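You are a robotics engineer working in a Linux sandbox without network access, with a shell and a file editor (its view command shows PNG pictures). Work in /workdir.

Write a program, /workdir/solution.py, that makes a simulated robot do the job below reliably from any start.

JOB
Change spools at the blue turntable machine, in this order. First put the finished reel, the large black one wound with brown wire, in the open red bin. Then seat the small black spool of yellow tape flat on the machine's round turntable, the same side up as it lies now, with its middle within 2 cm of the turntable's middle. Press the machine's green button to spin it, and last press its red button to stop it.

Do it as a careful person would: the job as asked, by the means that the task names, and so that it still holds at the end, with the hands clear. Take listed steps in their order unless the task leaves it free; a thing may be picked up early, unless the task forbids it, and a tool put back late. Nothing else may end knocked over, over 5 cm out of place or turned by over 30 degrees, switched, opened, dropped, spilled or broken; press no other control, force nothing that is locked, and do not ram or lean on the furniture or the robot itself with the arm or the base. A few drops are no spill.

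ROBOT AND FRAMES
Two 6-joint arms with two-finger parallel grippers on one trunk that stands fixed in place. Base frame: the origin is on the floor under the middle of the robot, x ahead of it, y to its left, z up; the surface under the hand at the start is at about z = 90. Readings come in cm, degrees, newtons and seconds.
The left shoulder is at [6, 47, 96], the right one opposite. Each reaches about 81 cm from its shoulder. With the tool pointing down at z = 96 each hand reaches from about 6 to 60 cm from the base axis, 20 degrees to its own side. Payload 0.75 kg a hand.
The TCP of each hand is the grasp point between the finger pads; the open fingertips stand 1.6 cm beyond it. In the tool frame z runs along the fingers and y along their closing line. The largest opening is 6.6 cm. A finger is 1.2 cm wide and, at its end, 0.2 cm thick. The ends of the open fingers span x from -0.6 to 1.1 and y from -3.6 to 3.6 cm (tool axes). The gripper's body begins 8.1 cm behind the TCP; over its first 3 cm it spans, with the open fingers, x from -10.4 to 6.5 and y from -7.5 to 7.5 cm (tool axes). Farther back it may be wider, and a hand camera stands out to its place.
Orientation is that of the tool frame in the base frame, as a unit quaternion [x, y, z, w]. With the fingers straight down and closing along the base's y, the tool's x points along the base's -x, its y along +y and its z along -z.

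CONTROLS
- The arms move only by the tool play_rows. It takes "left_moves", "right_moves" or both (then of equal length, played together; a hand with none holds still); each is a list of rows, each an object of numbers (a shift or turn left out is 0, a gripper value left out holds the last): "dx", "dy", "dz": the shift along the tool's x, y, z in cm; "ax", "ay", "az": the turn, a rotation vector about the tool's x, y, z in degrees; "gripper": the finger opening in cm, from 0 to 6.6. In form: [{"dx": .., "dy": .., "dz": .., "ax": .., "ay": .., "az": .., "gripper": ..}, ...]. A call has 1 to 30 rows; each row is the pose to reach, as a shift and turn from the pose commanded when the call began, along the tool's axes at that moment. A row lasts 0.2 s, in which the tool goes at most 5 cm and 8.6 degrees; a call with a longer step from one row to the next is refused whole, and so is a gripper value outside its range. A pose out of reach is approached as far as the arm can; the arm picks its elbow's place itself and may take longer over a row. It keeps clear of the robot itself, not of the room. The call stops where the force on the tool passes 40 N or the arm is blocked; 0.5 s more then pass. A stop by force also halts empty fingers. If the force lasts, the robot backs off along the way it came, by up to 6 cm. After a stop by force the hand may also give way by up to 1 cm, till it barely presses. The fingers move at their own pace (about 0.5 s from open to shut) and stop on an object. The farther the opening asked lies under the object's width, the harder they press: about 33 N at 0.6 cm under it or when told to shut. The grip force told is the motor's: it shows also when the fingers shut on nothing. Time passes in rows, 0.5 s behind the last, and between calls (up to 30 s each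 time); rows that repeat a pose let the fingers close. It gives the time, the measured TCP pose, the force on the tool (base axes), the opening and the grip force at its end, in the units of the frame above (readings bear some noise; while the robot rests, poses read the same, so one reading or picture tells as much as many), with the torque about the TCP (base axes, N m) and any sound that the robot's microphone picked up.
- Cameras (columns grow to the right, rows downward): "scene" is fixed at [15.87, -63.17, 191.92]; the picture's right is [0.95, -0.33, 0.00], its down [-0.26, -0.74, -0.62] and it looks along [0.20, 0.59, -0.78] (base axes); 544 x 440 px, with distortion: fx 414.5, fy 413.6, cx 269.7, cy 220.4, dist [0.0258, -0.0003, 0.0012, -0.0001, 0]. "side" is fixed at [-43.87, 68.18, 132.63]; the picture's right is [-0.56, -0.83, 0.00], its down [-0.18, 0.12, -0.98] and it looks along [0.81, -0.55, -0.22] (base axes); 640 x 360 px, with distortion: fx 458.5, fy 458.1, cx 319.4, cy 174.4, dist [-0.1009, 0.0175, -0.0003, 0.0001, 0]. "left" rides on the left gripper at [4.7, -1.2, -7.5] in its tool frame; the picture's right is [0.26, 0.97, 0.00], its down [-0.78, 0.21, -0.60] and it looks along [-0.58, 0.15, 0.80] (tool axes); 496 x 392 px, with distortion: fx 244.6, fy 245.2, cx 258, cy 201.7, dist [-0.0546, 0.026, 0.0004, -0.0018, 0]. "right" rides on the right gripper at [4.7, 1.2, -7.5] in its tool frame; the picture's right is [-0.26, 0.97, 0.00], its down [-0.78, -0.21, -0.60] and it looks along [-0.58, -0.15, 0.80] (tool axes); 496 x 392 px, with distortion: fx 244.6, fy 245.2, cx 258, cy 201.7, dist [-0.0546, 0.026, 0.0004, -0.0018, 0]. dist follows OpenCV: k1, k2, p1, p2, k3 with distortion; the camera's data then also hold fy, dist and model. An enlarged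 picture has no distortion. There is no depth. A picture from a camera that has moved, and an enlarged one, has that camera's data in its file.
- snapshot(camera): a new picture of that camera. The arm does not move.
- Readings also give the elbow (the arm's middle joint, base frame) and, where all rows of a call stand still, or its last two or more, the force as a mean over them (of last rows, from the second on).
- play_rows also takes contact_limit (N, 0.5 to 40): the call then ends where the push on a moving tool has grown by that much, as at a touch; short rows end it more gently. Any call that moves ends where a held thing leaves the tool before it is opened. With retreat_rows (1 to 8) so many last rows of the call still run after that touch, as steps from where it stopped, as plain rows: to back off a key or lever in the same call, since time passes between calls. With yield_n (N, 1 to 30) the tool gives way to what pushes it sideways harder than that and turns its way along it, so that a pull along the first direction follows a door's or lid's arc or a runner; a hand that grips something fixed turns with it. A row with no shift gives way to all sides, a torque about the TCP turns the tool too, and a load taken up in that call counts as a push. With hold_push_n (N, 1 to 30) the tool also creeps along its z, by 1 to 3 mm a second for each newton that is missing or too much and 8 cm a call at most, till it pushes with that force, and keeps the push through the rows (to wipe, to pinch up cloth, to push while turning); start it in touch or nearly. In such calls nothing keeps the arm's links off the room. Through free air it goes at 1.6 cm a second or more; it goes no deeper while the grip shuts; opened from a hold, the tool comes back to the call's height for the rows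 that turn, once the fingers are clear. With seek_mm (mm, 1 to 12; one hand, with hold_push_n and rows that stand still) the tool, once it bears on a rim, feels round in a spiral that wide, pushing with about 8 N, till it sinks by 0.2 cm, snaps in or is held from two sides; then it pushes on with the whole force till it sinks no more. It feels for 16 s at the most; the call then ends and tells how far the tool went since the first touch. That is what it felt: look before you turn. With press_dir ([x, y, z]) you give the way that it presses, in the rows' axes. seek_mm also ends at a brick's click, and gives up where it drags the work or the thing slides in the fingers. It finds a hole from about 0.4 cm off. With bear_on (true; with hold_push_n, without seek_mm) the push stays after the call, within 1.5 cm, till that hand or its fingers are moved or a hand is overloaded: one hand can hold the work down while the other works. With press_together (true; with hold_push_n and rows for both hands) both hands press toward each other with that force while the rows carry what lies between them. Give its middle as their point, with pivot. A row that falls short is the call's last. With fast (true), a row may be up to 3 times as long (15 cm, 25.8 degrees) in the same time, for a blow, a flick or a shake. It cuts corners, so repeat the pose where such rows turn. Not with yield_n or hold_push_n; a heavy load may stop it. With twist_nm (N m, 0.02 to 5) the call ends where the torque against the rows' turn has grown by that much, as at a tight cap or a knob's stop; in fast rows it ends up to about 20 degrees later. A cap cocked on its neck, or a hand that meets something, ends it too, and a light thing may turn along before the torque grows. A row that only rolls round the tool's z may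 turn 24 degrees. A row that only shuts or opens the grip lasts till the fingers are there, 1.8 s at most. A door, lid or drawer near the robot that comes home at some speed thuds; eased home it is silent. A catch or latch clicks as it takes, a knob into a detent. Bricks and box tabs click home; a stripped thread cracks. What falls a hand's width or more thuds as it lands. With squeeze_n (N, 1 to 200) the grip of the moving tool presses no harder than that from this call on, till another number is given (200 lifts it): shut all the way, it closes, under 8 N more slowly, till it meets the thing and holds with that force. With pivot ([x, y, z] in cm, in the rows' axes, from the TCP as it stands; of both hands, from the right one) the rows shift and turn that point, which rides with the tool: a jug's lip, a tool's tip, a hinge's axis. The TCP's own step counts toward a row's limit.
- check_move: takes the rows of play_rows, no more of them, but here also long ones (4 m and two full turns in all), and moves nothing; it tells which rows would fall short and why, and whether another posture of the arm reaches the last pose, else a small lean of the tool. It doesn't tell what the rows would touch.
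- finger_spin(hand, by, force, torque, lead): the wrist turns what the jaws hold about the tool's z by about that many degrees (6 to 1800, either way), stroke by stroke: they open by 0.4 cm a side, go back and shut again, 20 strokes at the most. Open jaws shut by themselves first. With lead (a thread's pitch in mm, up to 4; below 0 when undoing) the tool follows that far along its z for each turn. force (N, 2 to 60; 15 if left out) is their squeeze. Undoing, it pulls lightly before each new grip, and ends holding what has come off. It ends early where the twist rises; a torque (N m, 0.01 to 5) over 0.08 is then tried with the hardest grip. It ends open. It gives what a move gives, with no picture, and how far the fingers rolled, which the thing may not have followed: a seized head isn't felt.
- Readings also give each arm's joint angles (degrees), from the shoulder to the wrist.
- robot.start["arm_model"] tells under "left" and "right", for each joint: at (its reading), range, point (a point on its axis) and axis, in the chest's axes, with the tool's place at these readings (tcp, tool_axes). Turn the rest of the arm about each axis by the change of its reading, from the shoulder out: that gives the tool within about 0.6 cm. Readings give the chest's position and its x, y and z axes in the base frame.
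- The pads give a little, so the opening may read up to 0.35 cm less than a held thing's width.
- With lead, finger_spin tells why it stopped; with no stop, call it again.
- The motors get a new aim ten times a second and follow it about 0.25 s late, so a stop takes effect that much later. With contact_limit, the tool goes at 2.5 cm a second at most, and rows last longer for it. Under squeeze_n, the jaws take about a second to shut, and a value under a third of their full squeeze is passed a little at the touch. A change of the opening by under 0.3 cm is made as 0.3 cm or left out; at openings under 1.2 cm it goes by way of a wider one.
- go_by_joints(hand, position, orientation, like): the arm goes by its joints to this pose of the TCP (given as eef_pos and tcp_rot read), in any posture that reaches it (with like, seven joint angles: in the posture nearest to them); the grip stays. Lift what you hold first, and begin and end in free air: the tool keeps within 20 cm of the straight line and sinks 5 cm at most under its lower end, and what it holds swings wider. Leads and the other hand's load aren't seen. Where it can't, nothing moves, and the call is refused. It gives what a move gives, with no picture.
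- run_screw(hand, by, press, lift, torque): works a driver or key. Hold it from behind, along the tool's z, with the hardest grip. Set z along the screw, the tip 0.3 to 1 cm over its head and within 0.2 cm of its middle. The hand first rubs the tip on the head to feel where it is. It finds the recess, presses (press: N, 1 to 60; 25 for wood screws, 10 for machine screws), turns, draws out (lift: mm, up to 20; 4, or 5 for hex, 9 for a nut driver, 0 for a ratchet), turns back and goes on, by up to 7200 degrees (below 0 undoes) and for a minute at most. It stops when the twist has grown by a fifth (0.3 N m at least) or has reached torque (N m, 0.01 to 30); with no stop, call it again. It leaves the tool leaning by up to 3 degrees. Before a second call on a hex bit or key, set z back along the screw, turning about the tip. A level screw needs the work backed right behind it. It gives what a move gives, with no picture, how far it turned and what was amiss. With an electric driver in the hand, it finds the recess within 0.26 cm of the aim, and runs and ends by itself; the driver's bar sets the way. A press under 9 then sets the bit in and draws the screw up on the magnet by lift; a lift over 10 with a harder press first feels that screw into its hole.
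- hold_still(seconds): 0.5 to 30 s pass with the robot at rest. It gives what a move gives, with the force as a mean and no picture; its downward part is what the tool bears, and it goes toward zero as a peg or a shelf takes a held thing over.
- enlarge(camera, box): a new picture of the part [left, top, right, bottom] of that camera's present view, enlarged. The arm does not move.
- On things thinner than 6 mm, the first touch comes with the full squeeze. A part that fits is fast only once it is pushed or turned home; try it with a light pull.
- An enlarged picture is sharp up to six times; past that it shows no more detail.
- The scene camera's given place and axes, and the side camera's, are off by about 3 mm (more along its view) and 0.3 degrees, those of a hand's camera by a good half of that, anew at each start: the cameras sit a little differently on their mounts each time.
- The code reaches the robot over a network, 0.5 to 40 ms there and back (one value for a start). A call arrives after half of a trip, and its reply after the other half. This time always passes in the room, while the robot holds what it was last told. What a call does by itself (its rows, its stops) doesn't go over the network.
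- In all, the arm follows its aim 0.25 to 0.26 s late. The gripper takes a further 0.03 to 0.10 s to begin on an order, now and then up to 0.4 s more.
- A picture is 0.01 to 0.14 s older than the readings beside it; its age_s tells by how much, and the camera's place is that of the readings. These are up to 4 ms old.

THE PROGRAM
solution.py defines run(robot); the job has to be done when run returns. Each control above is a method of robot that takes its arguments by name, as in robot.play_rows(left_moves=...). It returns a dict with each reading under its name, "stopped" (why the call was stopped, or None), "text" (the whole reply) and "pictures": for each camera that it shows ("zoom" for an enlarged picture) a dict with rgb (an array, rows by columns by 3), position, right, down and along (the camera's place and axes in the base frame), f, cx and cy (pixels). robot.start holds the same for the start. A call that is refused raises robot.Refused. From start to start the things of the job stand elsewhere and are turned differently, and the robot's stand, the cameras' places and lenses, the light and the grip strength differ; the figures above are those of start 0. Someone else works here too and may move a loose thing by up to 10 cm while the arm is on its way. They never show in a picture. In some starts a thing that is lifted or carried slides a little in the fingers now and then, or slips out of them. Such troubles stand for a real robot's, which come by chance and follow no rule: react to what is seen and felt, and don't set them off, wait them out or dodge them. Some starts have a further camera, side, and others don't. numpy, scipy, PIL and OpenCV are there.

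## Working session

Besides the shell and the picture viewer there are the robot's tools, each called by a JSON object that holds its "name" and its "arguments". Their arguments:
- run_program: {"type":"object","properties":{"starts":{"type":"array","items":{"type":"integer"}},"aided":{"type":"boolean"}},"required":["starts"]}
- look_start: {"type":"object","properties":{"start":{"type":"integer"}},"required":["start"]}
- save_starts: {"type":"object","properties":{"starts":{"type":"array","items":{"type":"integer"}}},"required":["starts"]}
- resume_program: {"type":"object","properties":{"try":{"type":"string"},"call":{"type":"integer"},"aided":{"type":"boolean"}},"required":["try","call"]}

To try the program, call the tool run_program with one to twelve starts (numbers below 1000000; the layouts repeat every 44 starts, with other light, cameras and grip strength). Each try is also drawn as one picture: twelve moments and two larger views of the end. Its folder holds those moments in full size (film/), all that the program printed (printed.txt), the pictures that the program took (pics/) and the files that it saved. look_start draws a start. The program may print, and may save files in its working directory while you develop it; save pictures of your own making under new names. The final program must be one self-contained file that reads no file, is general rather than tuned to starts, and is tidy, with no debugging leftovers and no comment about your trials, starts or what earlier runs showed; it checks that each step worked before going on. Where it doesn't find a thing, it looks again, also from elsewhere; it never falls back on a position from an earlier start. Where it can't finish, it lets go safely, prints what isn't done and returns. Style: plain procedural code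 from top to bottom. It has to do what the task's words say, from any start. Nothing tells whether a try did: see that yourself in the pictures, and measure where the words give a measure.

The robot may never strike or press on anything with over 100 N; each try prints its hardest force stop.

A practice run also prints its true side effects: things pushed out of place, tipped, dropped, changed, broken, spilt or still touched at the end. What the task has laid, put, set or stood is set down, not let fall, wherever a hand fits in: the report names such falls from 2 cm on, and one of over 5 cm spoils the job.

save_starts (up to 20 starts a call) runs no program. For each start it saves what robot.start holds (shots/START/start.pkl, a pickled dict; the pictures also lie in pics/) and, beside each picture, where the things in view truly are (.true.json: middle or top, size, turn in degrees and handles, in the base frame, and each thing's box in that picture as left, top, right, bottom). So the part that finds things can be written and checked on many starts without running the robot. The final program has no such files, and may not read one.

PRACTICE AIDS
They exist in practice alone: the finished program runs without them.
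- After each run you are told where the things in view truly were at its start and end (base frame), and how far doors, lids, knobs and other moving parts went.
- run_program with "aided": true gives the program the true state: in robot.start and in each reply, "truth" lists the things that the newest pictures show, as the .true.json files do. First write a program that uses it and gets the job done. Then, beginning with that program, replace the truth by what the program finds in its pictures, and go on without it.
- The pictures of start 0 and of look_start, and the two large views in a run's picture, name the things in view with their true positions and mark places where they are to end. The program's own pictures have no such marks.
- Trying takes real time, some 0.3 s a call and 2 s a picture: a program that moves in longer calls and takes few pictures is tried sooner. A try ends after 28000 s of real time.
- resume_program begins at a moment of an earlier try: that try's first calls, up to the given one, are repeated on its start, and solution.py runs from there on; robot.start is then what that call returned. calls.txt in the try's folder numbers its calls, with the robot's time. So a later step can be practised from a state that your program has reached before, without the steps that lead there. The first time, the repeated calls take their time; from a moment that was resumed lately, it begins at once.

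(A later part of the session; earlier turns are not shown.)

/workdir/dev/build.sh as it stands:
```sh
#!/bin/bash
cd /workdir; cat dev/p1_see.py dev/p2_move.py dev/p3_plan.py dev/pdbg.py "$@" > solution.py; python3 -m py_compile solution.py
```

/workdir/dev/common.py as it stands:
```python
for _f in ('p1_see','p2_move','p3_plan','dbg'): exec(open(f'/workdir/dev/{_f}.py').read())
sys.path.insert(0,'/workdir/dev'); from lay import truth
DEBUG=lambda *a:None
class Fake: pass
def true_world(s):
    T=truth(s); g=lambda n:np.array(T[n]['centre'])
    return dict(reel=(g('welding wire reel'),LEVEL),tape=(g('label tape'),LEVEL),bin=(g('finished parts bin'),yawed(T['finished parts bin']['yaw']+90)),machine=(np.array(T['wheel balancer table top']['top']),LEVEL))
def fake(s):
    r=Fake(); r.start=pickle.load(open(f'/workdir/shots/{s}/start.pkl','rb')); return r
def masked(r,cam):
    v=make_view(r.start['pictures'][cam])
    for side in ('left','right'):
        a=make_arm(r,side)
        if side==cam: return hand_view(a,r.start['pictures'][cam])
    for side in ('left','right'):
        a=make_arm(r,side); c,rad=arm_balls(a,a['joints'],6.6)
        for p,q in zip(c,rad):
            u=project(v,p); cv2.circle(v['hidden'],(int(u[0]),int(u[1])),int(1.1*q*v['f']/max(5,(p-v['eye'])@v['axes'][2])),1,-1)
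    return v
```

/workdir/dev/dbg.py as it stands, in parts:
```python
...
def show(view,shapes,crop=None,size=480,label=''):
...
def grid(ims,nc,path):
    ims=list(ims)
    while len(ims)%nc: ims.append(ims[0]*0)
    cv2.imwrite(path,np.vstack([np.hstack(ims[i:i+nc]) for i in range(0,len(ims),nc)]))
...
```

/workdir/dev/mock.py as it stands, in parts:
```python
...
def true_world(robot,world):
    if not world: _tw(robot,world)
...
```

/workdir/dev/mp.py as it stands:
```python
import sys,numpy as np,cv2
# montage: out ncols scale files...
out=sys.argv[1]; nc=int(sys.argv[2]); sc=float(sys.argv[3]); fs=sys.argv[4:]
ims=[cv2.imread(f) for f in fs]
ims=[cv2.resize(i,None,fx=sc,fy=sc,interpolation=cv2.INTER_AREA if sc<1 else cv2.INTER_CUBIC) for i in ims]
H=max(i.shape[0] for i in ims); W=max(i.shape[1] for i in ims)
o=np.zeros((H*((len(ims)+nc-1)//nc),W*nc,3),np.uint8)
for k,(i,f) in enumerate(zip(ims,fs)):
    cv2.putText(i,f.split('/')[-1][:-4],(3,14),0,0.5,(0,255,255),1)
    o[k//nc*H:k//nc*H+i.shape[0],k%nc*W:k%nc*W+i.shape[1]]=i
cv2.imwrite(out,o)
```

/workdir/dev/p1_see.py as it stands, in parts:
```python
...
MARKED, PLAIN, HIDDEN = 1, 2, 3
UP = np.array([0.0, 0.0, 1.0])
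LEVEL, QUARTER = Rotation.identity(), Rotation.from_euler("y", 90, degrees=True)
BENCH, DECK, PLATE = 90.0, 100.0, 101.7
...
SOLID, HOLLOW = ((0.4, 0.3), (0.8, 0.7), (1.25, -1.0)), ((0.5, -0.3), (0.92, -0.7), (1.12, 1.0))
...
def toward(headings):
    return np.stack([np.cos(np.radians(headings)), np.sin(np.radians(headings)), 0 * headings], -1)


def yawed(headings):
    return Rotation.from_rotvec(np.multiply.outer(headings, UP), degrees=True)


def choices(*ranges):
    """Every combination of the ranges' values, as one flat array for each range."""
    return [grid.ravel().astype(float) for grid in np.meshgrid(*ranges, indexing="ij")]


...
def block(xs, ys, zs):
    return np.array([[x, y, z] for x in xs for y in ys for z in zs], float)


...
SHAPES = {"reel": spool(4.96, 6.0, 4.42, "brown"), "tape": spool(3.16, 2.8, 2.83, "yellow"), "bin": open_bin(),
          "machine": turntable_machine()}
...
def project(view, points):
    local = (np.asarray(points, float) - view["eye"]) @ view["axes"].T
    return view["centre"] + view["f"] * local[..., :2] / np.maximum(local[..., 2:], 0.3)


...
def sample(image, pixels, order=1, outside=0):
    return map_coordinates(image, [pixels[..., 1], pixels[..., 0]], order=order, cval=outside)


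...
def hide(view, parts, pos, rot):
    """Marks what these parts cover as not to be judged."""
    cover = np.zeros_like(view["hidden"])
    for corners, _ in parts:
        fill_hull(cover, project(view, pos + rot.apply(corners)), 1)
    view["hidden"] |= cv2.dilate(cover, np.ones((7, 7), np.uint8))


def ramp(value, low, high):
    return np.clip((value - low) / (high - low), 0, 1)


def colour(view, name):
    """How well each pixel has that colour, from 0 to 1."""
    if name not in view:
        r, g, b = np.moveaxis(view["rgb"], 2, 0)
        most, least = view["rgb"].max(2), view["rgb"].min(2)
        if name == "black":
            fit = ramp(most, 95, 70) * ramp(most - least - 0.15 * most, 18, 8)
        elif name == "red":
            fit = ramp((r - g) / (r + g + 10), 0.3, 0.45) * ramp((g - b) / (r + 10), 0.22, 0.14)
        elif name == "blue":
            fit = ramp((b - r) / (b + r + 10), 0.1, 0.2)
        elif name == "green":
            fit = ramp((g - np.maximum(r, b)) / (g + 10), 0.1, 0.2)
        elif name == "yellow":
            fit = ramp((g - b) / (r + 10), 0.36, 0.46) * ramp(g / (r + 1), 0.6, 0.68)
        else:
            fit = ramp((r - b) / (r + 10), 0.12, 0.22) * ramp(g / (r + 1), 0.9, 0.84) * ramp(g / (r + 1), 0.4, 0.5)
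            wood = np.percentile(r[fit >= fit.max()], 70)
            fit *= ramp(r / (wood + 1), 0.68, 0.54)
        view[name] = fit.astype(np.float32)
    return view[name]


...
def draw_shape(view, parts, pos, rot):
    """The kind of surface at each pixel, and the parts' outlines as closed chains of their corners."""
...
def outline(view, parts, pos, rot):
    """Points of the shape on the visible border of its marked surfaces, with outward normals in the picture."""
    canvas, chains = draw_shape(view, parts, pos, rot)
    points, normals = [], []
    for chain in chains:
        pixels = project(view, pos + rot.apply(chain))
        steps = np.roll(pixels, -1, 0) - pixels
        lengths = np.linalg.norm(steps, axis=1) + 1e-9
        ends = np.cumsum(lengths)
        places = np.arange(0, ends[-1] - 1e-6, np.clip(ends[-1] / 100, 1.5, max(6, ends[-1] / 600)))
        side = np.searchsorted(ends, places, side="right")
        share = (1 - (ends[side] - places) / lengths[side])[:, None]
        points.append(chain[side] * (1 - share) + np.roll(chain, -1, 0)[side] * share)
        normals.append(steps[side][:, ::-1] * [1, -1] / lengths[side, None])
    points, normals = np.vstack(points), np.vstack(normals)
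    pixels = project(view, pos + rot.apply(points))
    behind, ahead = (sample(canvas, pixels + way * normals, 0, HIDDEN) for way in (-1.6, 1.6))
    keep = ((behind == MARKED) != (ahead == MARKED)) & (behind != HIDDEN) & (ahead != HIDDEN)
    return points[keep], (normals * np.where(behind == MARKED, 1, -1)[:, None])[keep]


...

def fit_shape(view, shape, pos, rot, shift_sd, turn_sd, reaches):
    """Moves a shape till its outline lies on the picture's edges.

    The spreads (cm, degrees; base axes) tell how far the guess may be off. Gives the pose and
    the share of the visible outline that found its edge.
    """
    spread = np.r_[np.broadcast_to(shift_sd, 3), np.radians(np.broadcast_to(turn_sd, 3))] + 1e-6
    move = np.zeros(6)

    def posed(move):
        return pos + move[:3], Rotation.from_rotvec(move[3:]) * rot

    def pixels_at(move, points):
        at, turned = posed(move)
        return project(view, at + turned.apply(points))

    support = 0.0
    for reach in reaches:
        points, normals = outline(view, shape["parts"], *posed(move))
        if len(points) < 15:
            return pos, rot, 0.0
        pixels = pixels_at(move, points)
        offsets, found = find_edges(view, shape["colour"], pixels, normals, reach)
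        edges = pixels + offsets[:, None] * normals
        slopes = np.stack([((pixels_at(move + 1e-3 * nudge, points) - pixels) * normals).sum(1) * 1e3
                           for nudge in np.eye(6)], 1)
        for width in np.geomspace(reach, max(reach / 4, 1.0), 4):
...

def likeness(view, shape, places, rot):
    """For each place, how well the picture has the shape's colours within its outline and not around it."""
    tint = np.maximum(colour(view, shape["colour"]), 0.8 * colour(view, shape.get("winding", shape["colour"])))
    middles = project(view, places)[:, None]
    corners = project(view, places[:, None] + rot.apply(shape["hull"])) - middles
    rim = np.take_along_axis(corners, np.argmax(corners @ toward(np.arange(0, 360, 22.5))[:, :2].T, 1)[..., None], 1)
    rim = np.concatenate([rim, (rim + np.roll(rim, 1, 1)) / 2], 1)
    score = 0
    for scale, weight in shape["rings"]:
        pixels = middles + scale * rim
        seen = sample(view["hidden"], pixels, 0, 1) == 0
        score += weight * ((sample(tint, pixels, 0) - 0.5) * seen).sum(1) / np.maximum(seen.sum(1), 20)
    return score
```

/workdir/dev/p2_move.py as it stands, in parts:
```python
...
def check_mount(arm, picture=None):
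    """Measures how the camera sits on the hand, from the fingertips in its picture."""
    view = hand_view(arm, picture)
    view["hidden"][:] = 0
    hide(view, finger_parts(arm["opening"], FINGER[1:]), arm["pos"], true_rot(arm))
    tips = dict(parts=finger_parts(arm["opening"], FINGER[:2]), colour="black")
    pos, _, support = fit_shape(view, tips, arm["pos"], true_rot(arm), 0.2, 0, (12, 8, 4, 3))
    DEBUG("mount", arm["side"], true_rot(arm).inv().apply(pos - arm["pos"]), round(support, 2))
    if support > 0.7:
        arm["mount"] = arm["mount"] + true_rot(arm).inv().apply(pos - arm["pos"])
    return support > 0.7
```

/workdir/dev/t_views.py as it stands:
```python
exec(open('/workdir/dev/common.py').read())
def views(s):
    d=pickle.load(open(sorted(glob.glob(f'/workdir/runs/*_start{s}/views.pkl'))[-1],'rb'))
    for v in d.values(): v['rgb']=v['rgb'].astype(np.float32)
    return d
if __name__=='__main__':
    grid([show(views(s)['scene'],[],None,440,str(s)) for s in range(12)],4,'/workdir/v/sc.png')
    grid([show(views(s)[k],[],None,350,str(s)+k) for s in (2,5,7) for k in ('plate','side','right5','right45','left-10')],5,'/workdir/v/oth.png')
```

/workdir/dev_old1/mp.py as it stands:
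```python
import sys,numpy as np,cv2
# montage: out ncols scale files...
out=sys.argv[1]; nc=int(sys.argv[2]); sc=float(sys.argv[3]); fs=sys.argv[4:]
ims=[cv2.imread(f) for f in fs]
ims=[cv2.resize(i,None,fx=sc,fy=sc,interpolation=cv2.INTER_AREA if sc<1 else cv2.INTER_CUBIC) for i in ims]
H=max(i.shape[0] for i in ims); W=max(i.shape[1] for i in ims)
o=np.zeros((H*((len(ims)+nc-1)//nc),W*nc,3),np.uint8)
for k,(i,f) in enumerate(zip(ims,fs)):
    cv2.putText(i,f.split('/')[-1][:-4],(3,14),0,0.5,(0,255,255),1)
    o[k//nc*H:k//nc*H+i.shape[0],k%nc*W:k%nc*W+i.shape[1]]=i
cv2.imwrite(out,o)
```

View /workdir/v/sc.png

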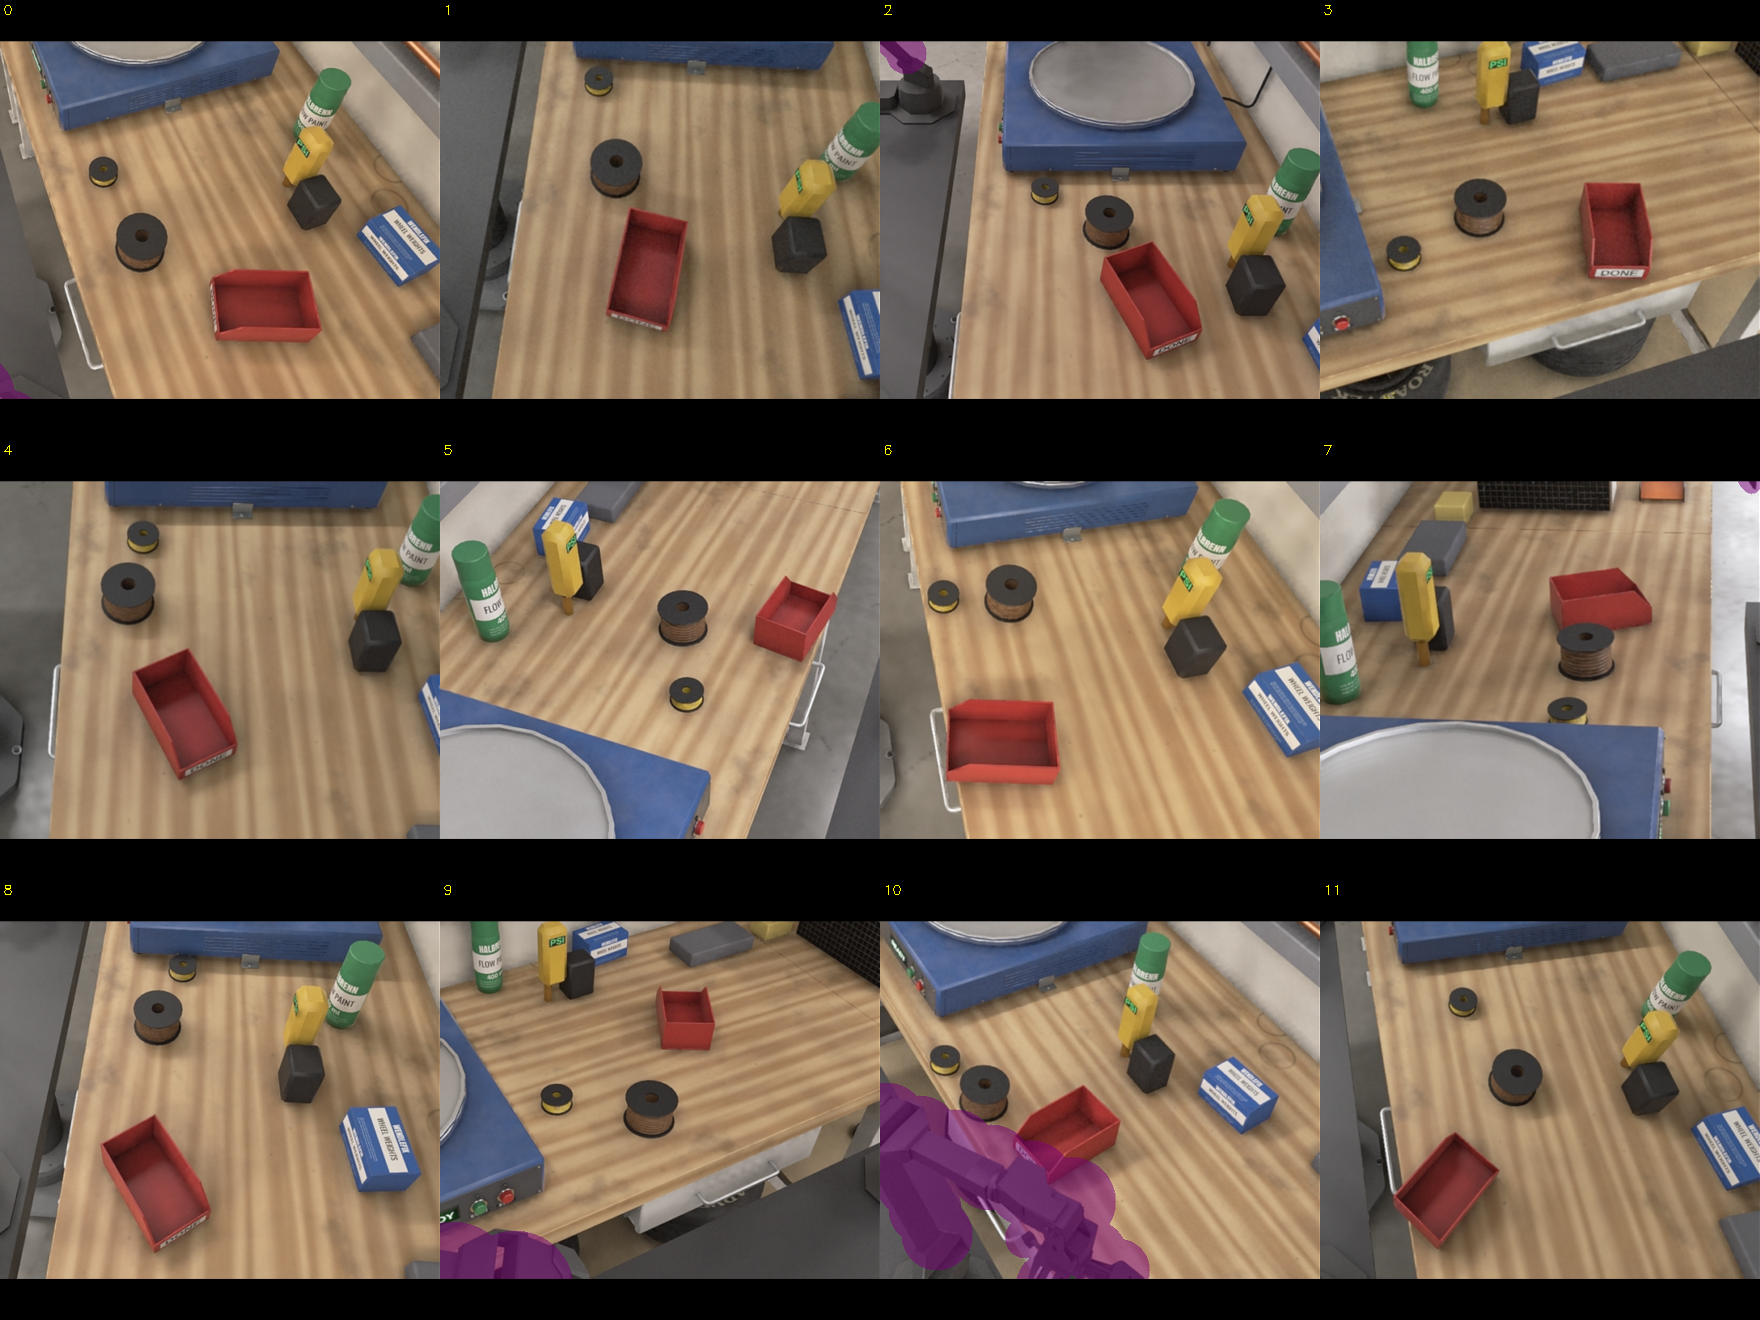

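View /workdir/v/oth.png

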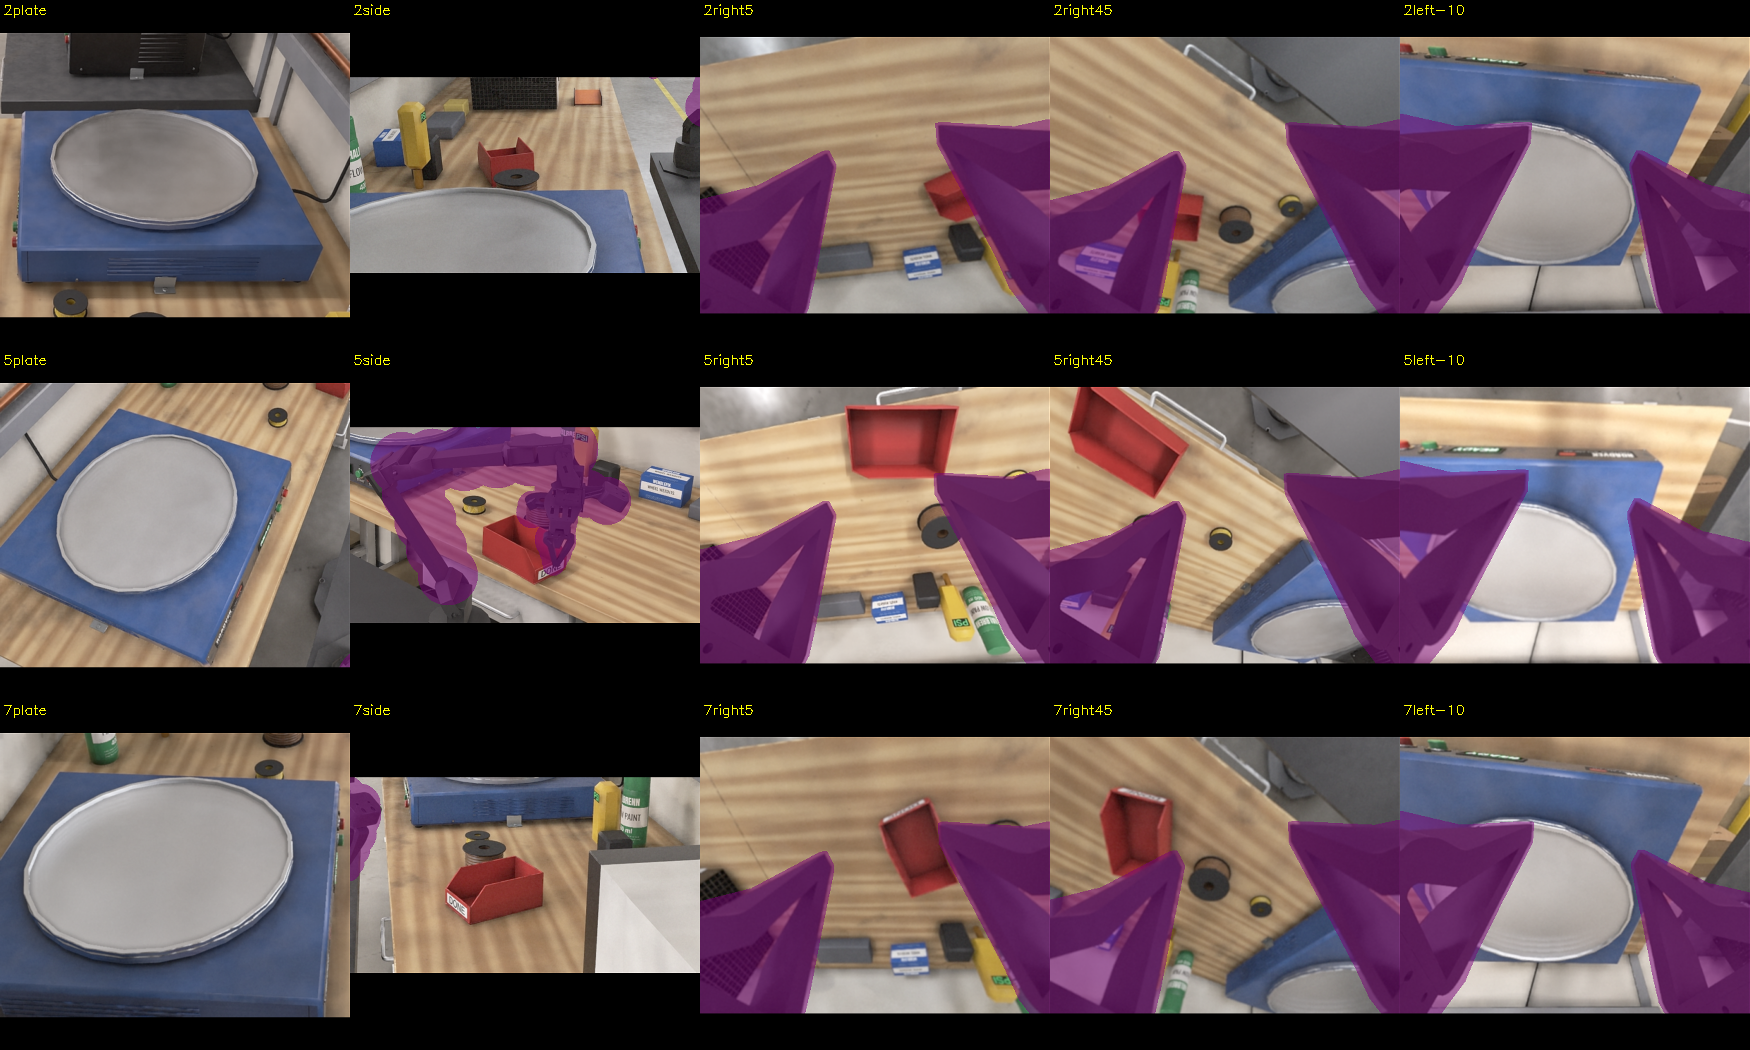

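```bash
cd /workdir; rm -rf dev_old2; cp -r dev dev_old2; python3 - <<'E'
import re
s=open('dev/p1_see.py').read()
s=s.replace('''def fit_shape(view, shape, pos, rot, shift_sd, turn_sd, reaches):
    """Moves a shape till its outline lies on the picture's edges.

    The spreads (cm, degrees; base axes) tell how far the guess may be off. Gives the pose and
    the share of the visible outline that found its edge.
    """''','''def fit_shape(view, shape, pos, rot, shift_sd, turn_sd):
    """Moves a shape till its outline lies on the picture's edges.

    The spreads (cm, degrees; base axes) tell how far the guess may be off. Gives the pose and
    the share of the visible outline that found its edge.
    """
    widest = (0.2 + np.max(shift_sd)) * view["f"] / max(np.linalg.norm(pos - view["eye"]), 8)''')
s=s.replace('''    for reach in reaches:
''','''    for reach in np.maximum(np.round(widest * np.array([1, 0.6, 0.33, 0.17, 0.1])), 3):
''')
s=s[:s.index('def likeness')]+'''def likeness(view, shape, places, rot):
    """For each place, how well the picture has the shape's colours within its outline and not around it."""
    tint = np.maximum(colour(view, shape["colour"]), 0.8 * colour(view, shape.get("winding", shape["colour"])))
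    middles = project(view, places)[:, None]
    corners = project(view, places[:, None] + rot.apply(shape["hull"])) - middles
    rim = np.take_along_axis(corners, np.argmax(corners @ toward(np.arange(0, 360, 22.5))[:, :2].T, 1)[..., None], 1)
    rim = np.concatenate([rim, (rim + np.roll(rim, 1, 1)) / 2], 1)
    score = 0
    for scale, weight in shape["rings"]:
        pixels = middles + scale * rim
        seen = sample(view["hidden"], pixels, 0, 1) == 0
        score += weight * ((sample(tint, pixels, 0) - 0.5) * seen).sum(1) / np.maximum(seen.sum(1), 20)
    return score


def judge(view, shape, pos, rot):
    """How well a shape's surfaces have their colours; less where little of it is in sight."""
    canvas = draw_shape(view, shape["parts"], pos, rot)[0]
    marked, plain = canvas == MARKED, canvas == PLAIN
    whole = cv2.contourArea(cv2.convexHull(project(view, pos + rot.apply(shape["hull"])).astype(np.float32)))
    own = colour(view, shape["colour"])
    thick = cv2.erode(marked.astype(np.uint8), np.ones((3, 3), np.uint8)) > 0
    score = (own[thick].sum() + 5) / (thick.sum() + 10)
    wound = 1.0
    if "winding" in shape:
        wound = (colour(view, shape["winding"])[plain].sum() + 0.02 * whole) / (plain.sum() + 0.04 * whole)
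    return score, wound, (marked | plain).sum() / (whole + 1)


def search(view, shape, guesses, turn_sd):
    """Finds a shape among (places, turn) guesses. Gives its pose and a mark from 0 to 1."""
    tint = cv2.blur(np.maximum(colour(view, shape["colour"]), colour(view, shape.get("winding", shape["colour"]))), (9, 9))
    likely = []
    for places, rot in guesses:
        if shape["rings"] is SOLID:
            places = places[sample(np.maximum(tint, view["hidden"]), project(view, places), 0) > 0.2]
        scores = likeness(view, shape, places, rot) if len(places) else []
        for _ in range(3):
            if len(places) and scores.max() > 0.15:
                likely.append((scores.max(), places[np.argmax(scores)], rot))
                scores[np.linalg.norm(places - likely[-1][1], axis=1) < 4] = 0
    out = []
    for like, place, rot in sorted(likely, key=lambda guess: -guess[0])[:16]:
        pos, rot, support = fit_shape(view, shape, place, rot, [1, 1, 0.5], turn_sd)
        out.append((pos, rot, like, support, *judge(view, shape, pos, rot)))
    return out
'''
open('dev/p1_see.py','w').write(s)
s=open('dev/p2_move.py').read()
s=s.replace("0.2, 0, (12, 8, 4, 3))","0.2, 0)")
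open('dev/p2_move.py','w').write(s)
E
cat > dev/t_search.py <<'E'
__name__='x'
exec(open('/workdir/dev/t_views.py').read())
import time
from multiprocessing import Pool
def guesses(name,m):
    x,y=choices(m[0]+np.arange(-36,16,.8),m[1]-np.arange(27,105,.8)); P=np.c_[x,y,0*x+BENCH]
    if name=='bin': return [(P+3.75*UP,yawed(np.float64(h))) for h in range(0,360,15)]
    if name=='tape': return [(P+1.4*UP,LEVEL)]
    return [(P+3*UP,LEVEL)]+[(P+4.96*UP,yawed(np.float64(h))*QUARTER) for h in range(0,180,20)]
def one(a):
    s,k=a; W=true_world(s); m=W['machine'][0]
    v=masked(fake(s),'scene') if k=='start' else views(s)[k]
    hide(v,SHAPES['machine']['parts'],m,LEVEL); row=f'{s:2d} {k:7s}'; t=time.time()
    for name in ('reel','tape','bin'):
        R=search(v,SHAPES[name],guesses(name,m),[0,0,10])
        def ok(r):
            if np.linalg.norm((r[0]-W[name][0])[:2])>4: return False
            if name=='bin': return (r[1].inv()*W[name][1]).magnitude()<.2
            return r[1].apply(UP)[2]>.7
        key=lambda r:r[3]*r[4]
        g=max([r for r in R if ok(r)],key=key,default=None); b=max([r for r in R if not ok(r)],key=key,default=None)
        f=lambda r:'%2d %2d %2d %2d'%tuple(min(99,100*x) for x in r[3:]) if r else '     -     '
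        row+=f' | {f(g)} e{np.linalg.norm((g[0]-W[name][0])[:2]) if g else 9.9:.1f} / {f(b)} d{np.linalg.norm((b[0]-W[name][0])[:2]) if b else 0:2.0f}'
    return row+' %.1f'%(time.time()-t)
if len(sys.argv)>1:
    from joblib import Parallel,delayed
E
cat >> dev/t_search.py <<'E'
E
python3 - <<'E'
s=open('/workdir/dev/t_search.py').read()
s=s[:s.index('if len(sys.argv)')].replace("__name__='x'\n","").replace("exec(open('/workdir/dev/t_views.py').read())","exec(open('/workdir/dev/t_views.py').read().split('if __name__')[0])")
s+='''
if __name__=='__main__':
    for r in Pool(4).map(one,[(s,k) for k in sys.argv[1:] for s in range(32 if k=='start' else 12)]): print(r)
'''
open('/workdir/dev/t_search.py','w').write(s)
E
nproc; OMP_NUM_THREADS=1 timeout 550 python3 dev/t_search.py scene right45 side
```

```text
2
 0 scene   | 99 95 87 99 e0.7 / 35 87 63 96 d36 | 64 86 37 99 e0.6 / 22 98 10 99 d44 | 91 97 99 99 e0.6 / 80 98 99 99 d 0 1.8
 1 scene   | 98 98 89 99 e1.1 / 35 77 22 99 d 0 | 60 91 68 99 e1.0 / 27 97 15 99 d51 | 81 95 99 99 e1.4 / 77 98 99 99 d 2 1.5
 2 scene   | 97 97 92 99 e0.6 / 52 49 17 99 d 1 | 70 90 42 99 e0.5 / 27 96  8 99 d17 | 99 99 99 96 e0.8 / 64 98 99 99 d 3 1.7
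 3 scene   | 92 95 82 99 e0.5 / 29 85 15 97 d31 | 52 86 67 99 e0.3 / 26 94  8 99 d21 | 45 84 99 92 e2.2 / 41 92 99 99 d 3 1.7
 4 scene   | 99 98 92 99 e1.0 / 47 55 14 99 d 1 | 58 90 65 99 e0.8 / 26 98 10 99 d12 | 97 97 99 96 e0.8 / 66 96 99 99 d 3 1.8
 5 scene   | 97 95 93 99 e0.1 / 37 52 43 99 d 2 | 61 87 61 99 e0.2 / 27 91  6 99 d23 | 99 99 99 97 e0.0 / 69 82 99 91 d 0 1.7
 6 scene   | 91 91 88 99 e0.6 / 30 88 66 97 d35 | 56 83 67 99 e0.4 / 22 97  9 99 d48 | 99 99 99 99 e0.6 / 87 98 99 99 d 0 1.7
 7 scene   | 94 97 84 99 e0.0 / 30 48 17 99 d 3 | 91 92 40 61 e0.0 / 32 95  5 99 d24 | 64 85 99 99 e0.5 / 41 91 99 91 d 5 1.9
 8 scene   | 97 97 93 99 e0.6 / 39 76 26 96 d29 | 33 79  7 64 e2.7 / 26 96  8 99 d14 | 82 90 99 99 e1.0 / 69 92 99 99 d 2 1.6
 9 scene   | 96 94 93 99 e1.1 / 49 90  5 99 d 4 | 53 85 55 99 e1.1 / 26 90  7 99 d22 | 78 93 99 95 e1.0 / 51 92 99 93 d 3 1.4
10 scene   | 91 94 92 98 e1.7 / 30 90 26 98 d34 | 52 83 61 99 e2.0 / 26 93  8 99 d13 | 99 99 99 72 e1.7 / 72 96 99 82 d 2 2.2
11 scene   | 99 98 89 99 e0.4 / 36 76 26 99 d 1 | 63 88 52 99 e0.4 / 25 98 11 99 d42 | 98 98 99 99 e0.3 / 78 90 99 99 d 0 1.6
 0 right45 | 96 95 85 99 e2.1 / 32 83 45 96 d36 | 54 85 47 99 e2.2 / 20 93 13 99 d19 | 94 99 99 40 e2.6 / 90 99 99 35 d 5 2.2
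 1 right45 | 77 92 92 99 e1.3 / 51 51 71 35 d32 |      -      e9.9 / 30 91 10 50 d49 | 99 99 99 59 e1.4 / 77 95 99 51 d 6 2.1
 2 right45 | 87 98 94 99 e2.6 / 47 78 54 38 d16 | 54 90 58 99 e2.7 / 23 97  6 99 d20 | 96 99 99 37 e2.1 / 89 99 99 51 d 6 2.0
 3 right45 | 90 98 89 99 e3.3 / 44 85 17 99 d29 |      -      e9.9 / 21 97  5 99 d13 | 94 98 99 99 e1.6 / 62 97 99 99 d 2 2.4
 4 right45 | 70 95 93 99 e0.9 / 34 45 44 48 d18 | 69 84 55 99 e1.4 / 20 93  6 99 d10 | 96 85 99 11 e0.6 / 86 88 99  7 d 1 2.3
 5 right45 |      -      e9.9 / 36 86 64 37 d35 | 65 82 55 99 e1.5 / 31 85  6 53 d24 | 98 99 99 96 e1.4 / 85 87 99 92 d 1 2.1
 6 right45 | 51 87 93 99 e0.8 / 24 46 54  8 d33 | 55 74 81 99 e0.6 / 20 85  6 99 d17 | 98 99 99 71 e0.5 / 82 99 99 79 d 2 2.1
 7 right45 | 85 97 79 99 e0.8 / 29 94 19 99 d 2 | 60 90 53 99 e2.2 / 26 97  9 99 d13 | 87 98 99 81 e1.2 / 71 96 99 91 d 1 1.9
 8 right45 | 89 95 91 99 e0.2 / 40 52 54 34 d29 | 50 82 48 99 e0.7 / 36 92 11 49 d37 | 99 98 99 99 e0.8 / 79 85 99 88 d 1 2.0
 9 right45 | 91 95 92 99 e1.9 / 27 86 61 29 d33 | 65 80 43 99 e2.9 / 32 87  5 76 d14 | 95 98 99 12 e2.3 / 71 98 99  6 d 3 2.2
10 right45 | 95 94 84 99 e2.4 / 28 65 24 98 d 4 |      -      e9.9 / 25 95 18 99 d16 | 95 99 99 87 e3.2 / 78 98 99 94 d 3 2.3
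11 right45 | 57 94 93 99 e1.3 / 45 68 30 79 d26 | 56 79 70 99 e1.6 / 24 93  7 99 d18 | 96 97 99 99 e0.9 / 82 93 99 99 d 1 2.4
 0 side    | 89 95 83 99 e1.3 / 30 28 61 99 d 3 | 89 84 46 99 e1.1 / 41 82  3 99 d33 | 83 92 99 84 e1.0 / 67 87 99 99 d11 2.3
 1 side    | 78 96 88 89 e0.2 / 16 96 13 88 d52 |      -      e9.9 / 28 95  3 99 d36 | 69 81 99 96 e0.6 / 45 75 99 98 d 1 2.8
 2 side    | 93 98 75 43 e0.6 / 25 85 30 39 d 6 |      -      e9.9 / 30 93  4 99 d26 | 44 58 99 85 e0.2 / 42 60 99 82 d 2 1.7
 3 side    | 84 94 71 96 e0.9 / 38 92  7 97 d31 |      -      e9.9 / 37 86  4 99 d27 | 59 85 99 84 e2.1 / 43 70 99 90 d 2 2.2
 4 side    | 96 94 90 66 e1.5 / 24 67 38 97 d39 |      -      e9.9 / 34 72  4 87 d26 | 62 84 99 45 e2.4 / 56 81 99 33 d 4 3.0
 5 side    |      -      e9.9 / 43 93  8 33 d25 | 59 84 46 99 e0.9 / 29 10  6 97 d 6 | 98 99 99 69 e1.1 / 78 99 99 69 d 5 2.3
 6 side    | 66 80 74 40 e0.6 / 16 61 60 67 d51 | 48 69 49 99 e0.2 / 30 90  4 75 d24 | 99 97 99 87 e2.2 / 73 82 99 95 d 2 2.8
 7 side    |      -      e9.9 / 29 57 49 83 d10 | 40 90  7 99 e0.4 / 22 86  4 99 d32 | 99 99 99 94 e1.4 / 75 90 99 99 d 1 2.0
 8 side    |      -      e9.9 / 42 87 46 97 d29 |      -      e9.9 / 22 98  4 99 d37 | 99 99 99 94 e0.9 / 57 95 99 94 d 3 2.0
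 9 side    |      -      e9.9 / 28 78 12 48 d58 |      -      e9.9 /  0  7 48  5 d53 | 99 99 99 42 e2.4 / 84 99 99 36 d 2 3.3
10 side    | 83 95 82 71 e0.4 / 26 91 14 96 d33 |      -      e9.9 / 38 90  5 99 d21 | 69 92 99 92 e1.1 / 46 85 99 98 d 3 2.4
11 side    | 86 96 84 98 e1.9 / 27 91 19 99 d48 |      -      e9.9 / 19 95  3 94 d35 | 99 99 99 99 e0.6 / 85 95 99 99 d 1 1.5
```

```bash
cd /workdir; cat > dev/t_x.py <<'E'
exec(open('/workdir/dev/t_search.py').read().split('if __name__==')[0])
ims=[]
for s,k,name in ((3,'scene','bin'),(7,'scene','bin'),(1,'scene','bin'),(8,'scene','tape'),(3,'scene','tape')):
    W=true_world(s); v=views(s)[k]; hide(v,SHAPES['machine']['parts'],W['machine'][0],LEVEL)
    p,r,sup=fit_shape(v,SHAPES[name],*W[name],[1,1,.5],[0,0,10])
    ims.append(show(v,[(SHAPES[name]['parts'],p,r)],1.5,350,'%d %.2f'%(s,sup)))
    v2=dict(v,rgb=255*np.stack([colour(v,SHAPES[name]['colour']),colour(v,'yellow'),0*colour(v,'yellow')],-1))
    ims.append(show(v2,[(SHAPES[name]['parts'],p,r)],1.5,350,'%d %.2f'%(s,sup)))
    if name=='bin':
        c=draw_shape(v,SHAPES[name]['parts'],p,r)[0]==1; px=v['rgb'][c]; bad=colour(v,'red')[c]<.5; print(np.percentile(px[bad],[20,50,80],axis=0).round())
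grid(ims[::2]+ims[1::2],5,'/workdir/v/x.png')
E
python3 dev/t_x.py
```

```text
[[ 64.  31.  22.]
 [ 76.  36.  26.]
 [103.  55.  38.]]
[[34. 31. 27.]
 [57. 33. 31.]
 [88. 41. 34.]]
[[ 85.  48.  37.]
 [105.  59.  46.]
 [117.  79.  69.]]
```

View /workdir/v/x.png

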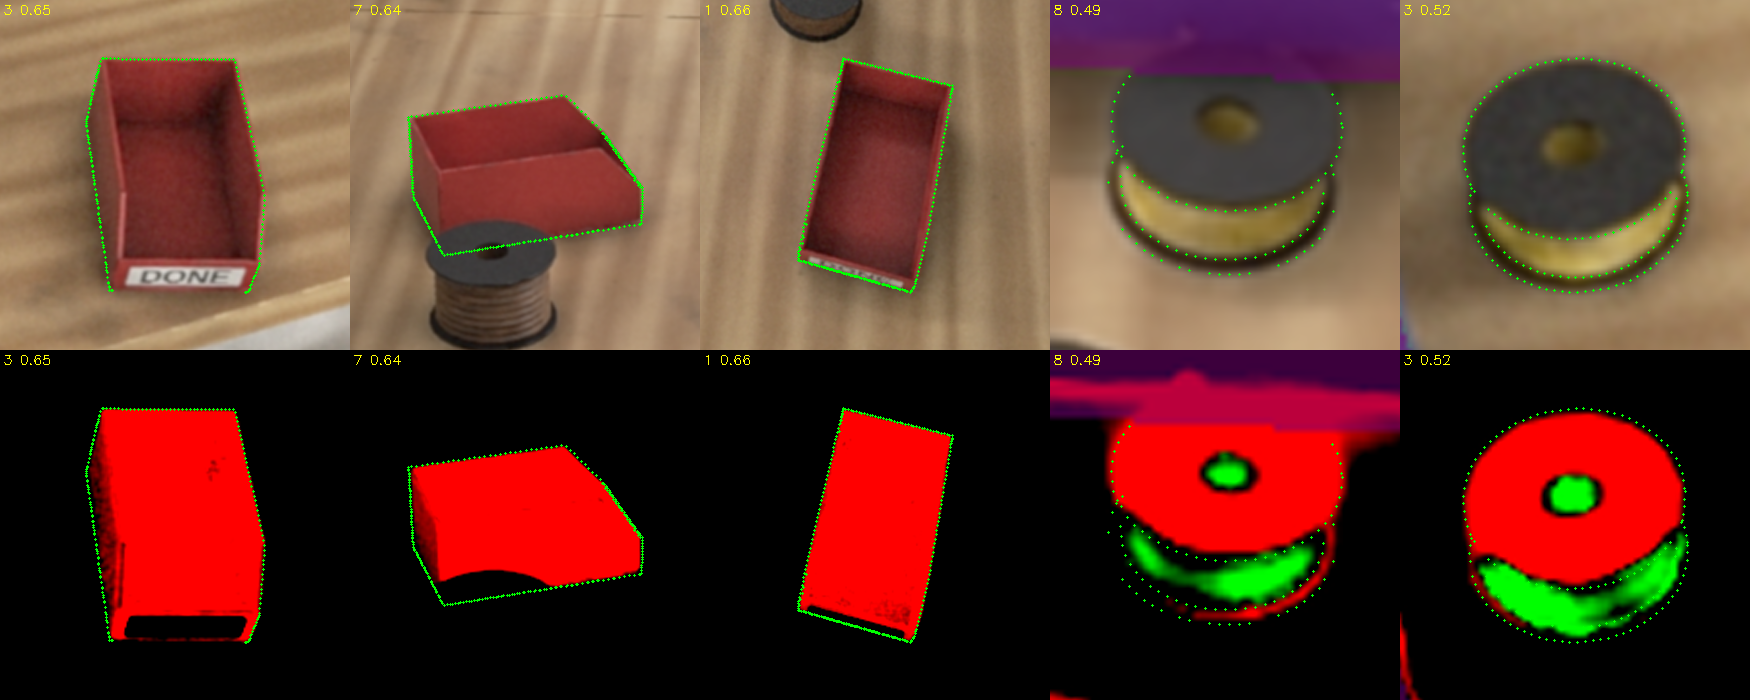

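```bash
cd /workdir; python3 - <<'E'
s=open('dev/p1_see.py').read()
s=s.replace("fit = ramp((r - g) / (r + g + 10), 0.3, 0.45) * ramp((g - b) / (r + 10), 0.22, 0.14)","fit = ramp((r - g - np.maximum(g - b, 0)) / (r + 10), 0.18, 0.3)")
s=s.replace('''    keep = ((behind == MARKED) != (ahead == MARKED)) & (behind != HIDDEN) & (ahead != HIDDEN)
    return points[keep], (normals * np.where(behind == MARKED, 1, -1)[:, None])[keep]
''','''    normals *= np.where(behind == MARKED, 1, -1)[:, None]
    keep = ((behind == MARKED) != (ahead == MARKED)) & (behind != HIDDEN) & (ahead != HIDDEN)
    keep &= sample(canvas, pixels - 3.5 * normals, 0) == MARKED
    return points[keep], normals[keep]
''')
s=s.replace("for _ in range(3):\n            if len(places)","for _ in range(5):\n            if len(places)").replace("axis=1) < 4] = 0","axis=1) < 2.5] = 0")
s=s.replace("[1, 1, 0.5], turn_sd","[1.2, 1.2, 0.1], turn_sd")
open('dev/p1_see.py','w').write(s)
s=open('dev/t_search.py').read()
s=s.replace("hide(v,SHAPES['machine']['parts'],m,LEVEL)","hide(v,[(block((-28,28),(-25.5,25.5),(-11.9,-1.7)),1)],m,LEVEL)").replace("Pool(4)","Pool(2)")
open('dev/t_search.py','w').write(s)
E
OMP_NUM_THREADS=1 timeout 550 python3 dev/t_search.py scene start
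```

```text
 0 scene   | 99 95 87 99 e0.6 / 37 92 67 97 d35 | 99 85 37 99 e0.6 / 31 93 14 99 d18 | 98 98 99 99 e0.6 / 66 98 99 99 d 1 0.8
 1 scene   | 99 98 89 99 e1.0 / 32 74 25 99 d 0 | 94 91 69 99 e1.0 / 30 97 14 99 d21 | 79 97 99 99 e1.4 / 77 99 99 99 d 2 0.8
 2 scene   | 99 96 92 99 e0.4 / 33 56 38 98 d 2 | 92 90 41 99 e0.4 / 29 96  8 99 d14 | 99 99 99 96 e0.5 / 62 98 99 99 d 2 0.8
 3 scene   | 98 95 82 99 e0.4 / 41 62 22 97 d29 | 87 86 67 99 e0.4 / 33 97  6 99 d45 | 96 99 99 92 e0.5 / 60 98 99 99 d 4 0.7
 4 scene   | 99 98 92 99 e0.8 / 40 55 14 99 d 1 | 95 90 65 99 e0.7 / 29 97 10 99 d12 | 99 99 99 96 e0.6 / 67 99 99 99 d 3 0.8
 5 scene   | 99 95 93 99 e0.4 / 39 54 45 99 d 3 | 95 87 61 99 e0.4 / 28 91  7 99 d24 | 99 99 99 97 e0.3 / 67 83 99 90 d 0 0.8
 6 scene   | 96 91 88 99 e0.5 / 27 92 67 97 d34 | 96 83 67 99 e0.5 / 30 97  9 99 d50 | 99 99 99 99 e0.3 / 76 98 99 99 d 1 0.8
 7 scene   | 93 96 84 99 e0.5 / 28 48 17 99 d 3 | 95 91 42 60 e0.6 / 30 96  5 99 d24 | 81 91 99 99 e0.6 / 46 87 99 92 d 3 0.9
 8 scene   | 99 97 93 99 e0.7 / 36 85 27 97 d30 | 97 86 37 78 e0.7 / 36 98 10 99 d37 | 88 98 99 99 e0.7 / 69 99 99 99 d 2 0.8
 9 scene   | 98 95 93 99 e1.2 / 45 45 18 99 d 1 | 97 86 56 99 e1.1 / 33 89  7 99 d18 | 98 99 99 95 e1.6 / 69 85 99 88 d 1 0.7
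10 scene   | 97 94 92 98 e2.1 / 36 95 32 99 d33 | 97 83 61 99 e2.2 / 26 98  8 99 d42 | 99 99 99 71 e2.3 / 72 97 99 82 d 2 0.9
11 scene   | 99 98 89 99 e0.4 / 28 93 35 96 d25 | 98 89 53 99 e0.4 / 31 97 12 99 d42 | 96 99 99 99 e0.4 / 80 94 99 99 d 0 0.7
 0 start   | 97 94 83 94 e0.6 / 49 95 37 95 d 1 | 99 82 15 99 e0.7 / 38 91 14 99 d15 | 99 99 99 73 e0.8 / 78 98 99 77 d 1 0.8
 1 start   | 97 98 89 99 e1.0 / 50 92 22 99 d 1 | 89 87 47 99 e1.3 / 36 96 14 99 d18 | 97 98 99 99 e0.9 / 88 99 99 99 d 2 0.8
 2 start   | 98 97 90 99 e0.3 / 73 82 30 21 d24 | 89 90 28 99 e0.4 / 75 89 16 47 d31 | 99 99 99 96 e0.5 / 63 98 99 99 d 2 0.9
 3 start   | 96 92 84 99 e0.3 / 32 84 30 99 d 2 | 92 77 31 99 e0.2 / 49 90  8 99 d19 | 98 98 99 93 e0.4 / 78 98 99 99 d 3 0.6
 4 start   | 99 98 92 99 e0.8 / 57 98 21 99 d 3 | 86 88 38 99 e0.8 / 36 96 10 99 d12 | 99 99 99 97 e0.7 / 73 99 99 99 d 3 0.7
 5 start   | 98 93 94 99 e0.3 / 36 67 27 99 d 1 | 85 74 30 83 e0.3 / 41 92  6 99 d21 | 99 96 99 18 e0.1 / 87 94 99 14 d 2 0.8
 6 start   | 98 93 92 99 e0.6 / 50 92 62 99 d35 | 95 80 32 99 e0.5 / 40 87  9 99 d16 | 98 92 99 32 e0.4 / 84 91 99 32 d 1 0.7
 7 start   | 95 96 85 99 e0.5 / 43 55 50 99 d 3 | 93 91 50 53 e0.5 / 42 93  5 99 d24 | 68 91 99 84 e0.3 / 66 95 99 73 d 3 1.1
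 8 start   | 99 97 93 99 e0.6 / 50 81 43 99 d30 |      -      e9.9 / 62 94  9 99 d33 | 98 98 99 99 e0.5 / 80 99 99 99 d 2 0.8
 9 start   | 99 93 94 99 e1.3 / 65 86 20 99 d 4 | 95 72 28 99 e1.2 / 40 86  7 99 d22 | 97 99 99 97 e1.8 / 74 93 99 90 d 4 0.7
10 start   |      -      e9.9 / 88 91 67 39 d34 | 92 77 46 99 e2.1 / 66 89 20 71 d44 | 99 93 99 50 e1.8 / 87 97 99 54 d 4 0.8
11 start   | 98 98 90 99 e0.4 / 50 92 79 99 d26 | 96 87 24 99 e0.3 / 81 81 48 39 d51 | 99 99 99 53 e0.5 / 98 99 99 49 d 1 0.7
12 start   | 95 95 93 97 e0.6 / 89 94 48 53 d 5 | 97 85 35 73 e0.5 / 45 94  6 99 d17 | 88 98 99 75 e0.1 / 70 96 99 54 d 6 0.9
13 start   | 99 94 94 99 e0.3 / 47 80 22 99 d 2 | 88 74 45 70 e0.2 / 42 92  7 99 d20 | 99 99 99 97 e0.4 / 66 96 99 99 d 3 0.7
14 start   | 99 98 93 99 e1.3 / 54 62 44 99 d 2 | 96 89 20 99 e1.2 / 45 92  8 99 d21 | 99 99 99 99 e1.6 / 78 92 99 99 d 2 0.7
15 start   | 99 93 93 99 e0.3 / 38 54 40 99 d 2 | 93 79 50 99 e0.3 / 45 85  9 99 d17 | 99 99 99 99 e0.3 / 73 96 99 99 d 1 0.7
16 start   | 91 98 40 71 e0.7 / 46 97 18 97 d 3 | 99 89 50 34 e0.6 / 80 87 21 38 d10 | 98 99 99 93 e0.8 / 73 99 99 99 d 3 0.8
17 start   | 99 97 94 99 e0.3 / 44 85 29 99 d41 | 96 85 53 99 e0.5 / 52 98  8 99 d34 | 99 99 99 99 e0.4 / 80 92 99 99 d 0 0.8
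18 start   | 98 98 75 50 e0.2 / 47 94 23 99 d28 |      -      e9.9 / 74 86 19 40 d46 | 99 91 99 55 e0.0 / 76 82 99 59 d 0 0.9
19 start   | 83 97 89 99 e0.2 / 50 86 61 99 d39 | 88 80 24 99 e0.1 / 44 94 11 99 d18 | 95 95 99 48 e0.1 / 83 93 99 49 d 0 0.8
20 start   | 97 94 94 99 e0.6 / 39 52 50 99 d 3 | 95 83 66 99 e0.5 / 70 88 11 99 d49 | 98 99 99 97 e0.8 / 69 96 99 99 d 2 0.8
21 start   | 98 94 84 73 e0.9 / 50 86 64 99 d24 | 94 84 31 99 e0.9 / 37 97 10 99 d54 | 96 99 99 99 e0.4 / 89 99 99 99 d 0 0.9
22 start   | 90 98 92 99 e1.1 / 59 78  6 99 d 1 | 94 97 11 99 e1.1 / 46 96  8 99 d22 | 99 99 99 99 e1.3 / 83 94 99 99 d 1 0.6
23 start   | 97 99 91 99 e0.5 / 49 75 27 97 d 2 | 94 93 47 99 e0.6 / 42 97 11 99 d19 | 99 99 99 95 e0.5 / 80 98 99 95 d 0 0.7
24 start   | 99 96 94 99 e0.4 / 59 90 20 74 d43 | 91 79 67 99 e0.5 / 44 93  6 98 d43 | 99 99 99 90 e0.6 / 66 96 99 97 d 4 0.9
25 start   | 96 95 79 99 e0.7 / 44 93 34 99 d29 | 96 84 29 99 e0.6 / 45 95  8 99 d43 | 98 99 99 67 e0.6 / 69 96 99 60 d 3 0.8
26 start   | 97 96 89 99 e0.6 / 51 92 20 99 d 1 | 90 82 60 99 e0.9 / 37 94 14 99 d22 | 99 99 99 99 e0.6 / 81 94 99 99 d 1 0.7
27 start   | 98 92 94 99 e1.2 / 75 77 40 32 d14 | 92 76 59 99 e1.0 / 78 84  8 66 d32 | 99 99 99 92 e1.5 / 72 99 99 99 d 4 0.8
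28 start   | 99 95 93 99 e0.3 / 38 71 26 99 d 1 |  0 80 50 23 e0.3 / 51 90  6 99 d24 | 99 99 99 99 e0.3 / 72 89 99 94 d 1 0.7
29 start   | 98 95 93 99 e0.8 / 28 70 34 99 d 1 | 92 78 58 99 e0.7 / 40 91  9 99 d22 | 99 99 99 99 e0.5 / 88 94 99 96 d 3 0.7
30 start   | 98 96 94 99 e0.4 / 48 43 21 99 d 2 | 94 82 46 99 e0.6 / 43 89  7 99 d10 | 98 99 99 98 e0.5 / 71 85 99 90 d 1 0.7
31 start   | 97 92 91 98 e0.8 / 44 83 70 99 d27 | 92 82 32 91 e0.8 / 64 90 24 37 d42 | 93 93 99 51 e0.7 / 72 90 99 53 d 1 0.8
```

```bash
cd /workdir; P=runs/016_start1/pics; python3 dev/mp.py v/b.png 4 0.8 $P/148_left.png $P/151_left.png $P/157_left.png $P/169_left.png $P/171_left.png $P/178_left.png $P/155_zoom.png $P/176_zoom.png; sed -n '150,160p' runs/016_start1/calls.txt | cut -c1-200
```

```text
150 188.0 s enlarge
151 190.8 s play_rows
152 190.8 s enlarge
153 192.4 s play_rows
154 192.4 s snapshot
155 192.4 s snapshot
156 195.0 s hold_still
157 195.0 s snapshot
158 195.1 s snapshot
159 197.6 s hold_still
160 197.6 s snapshot
```

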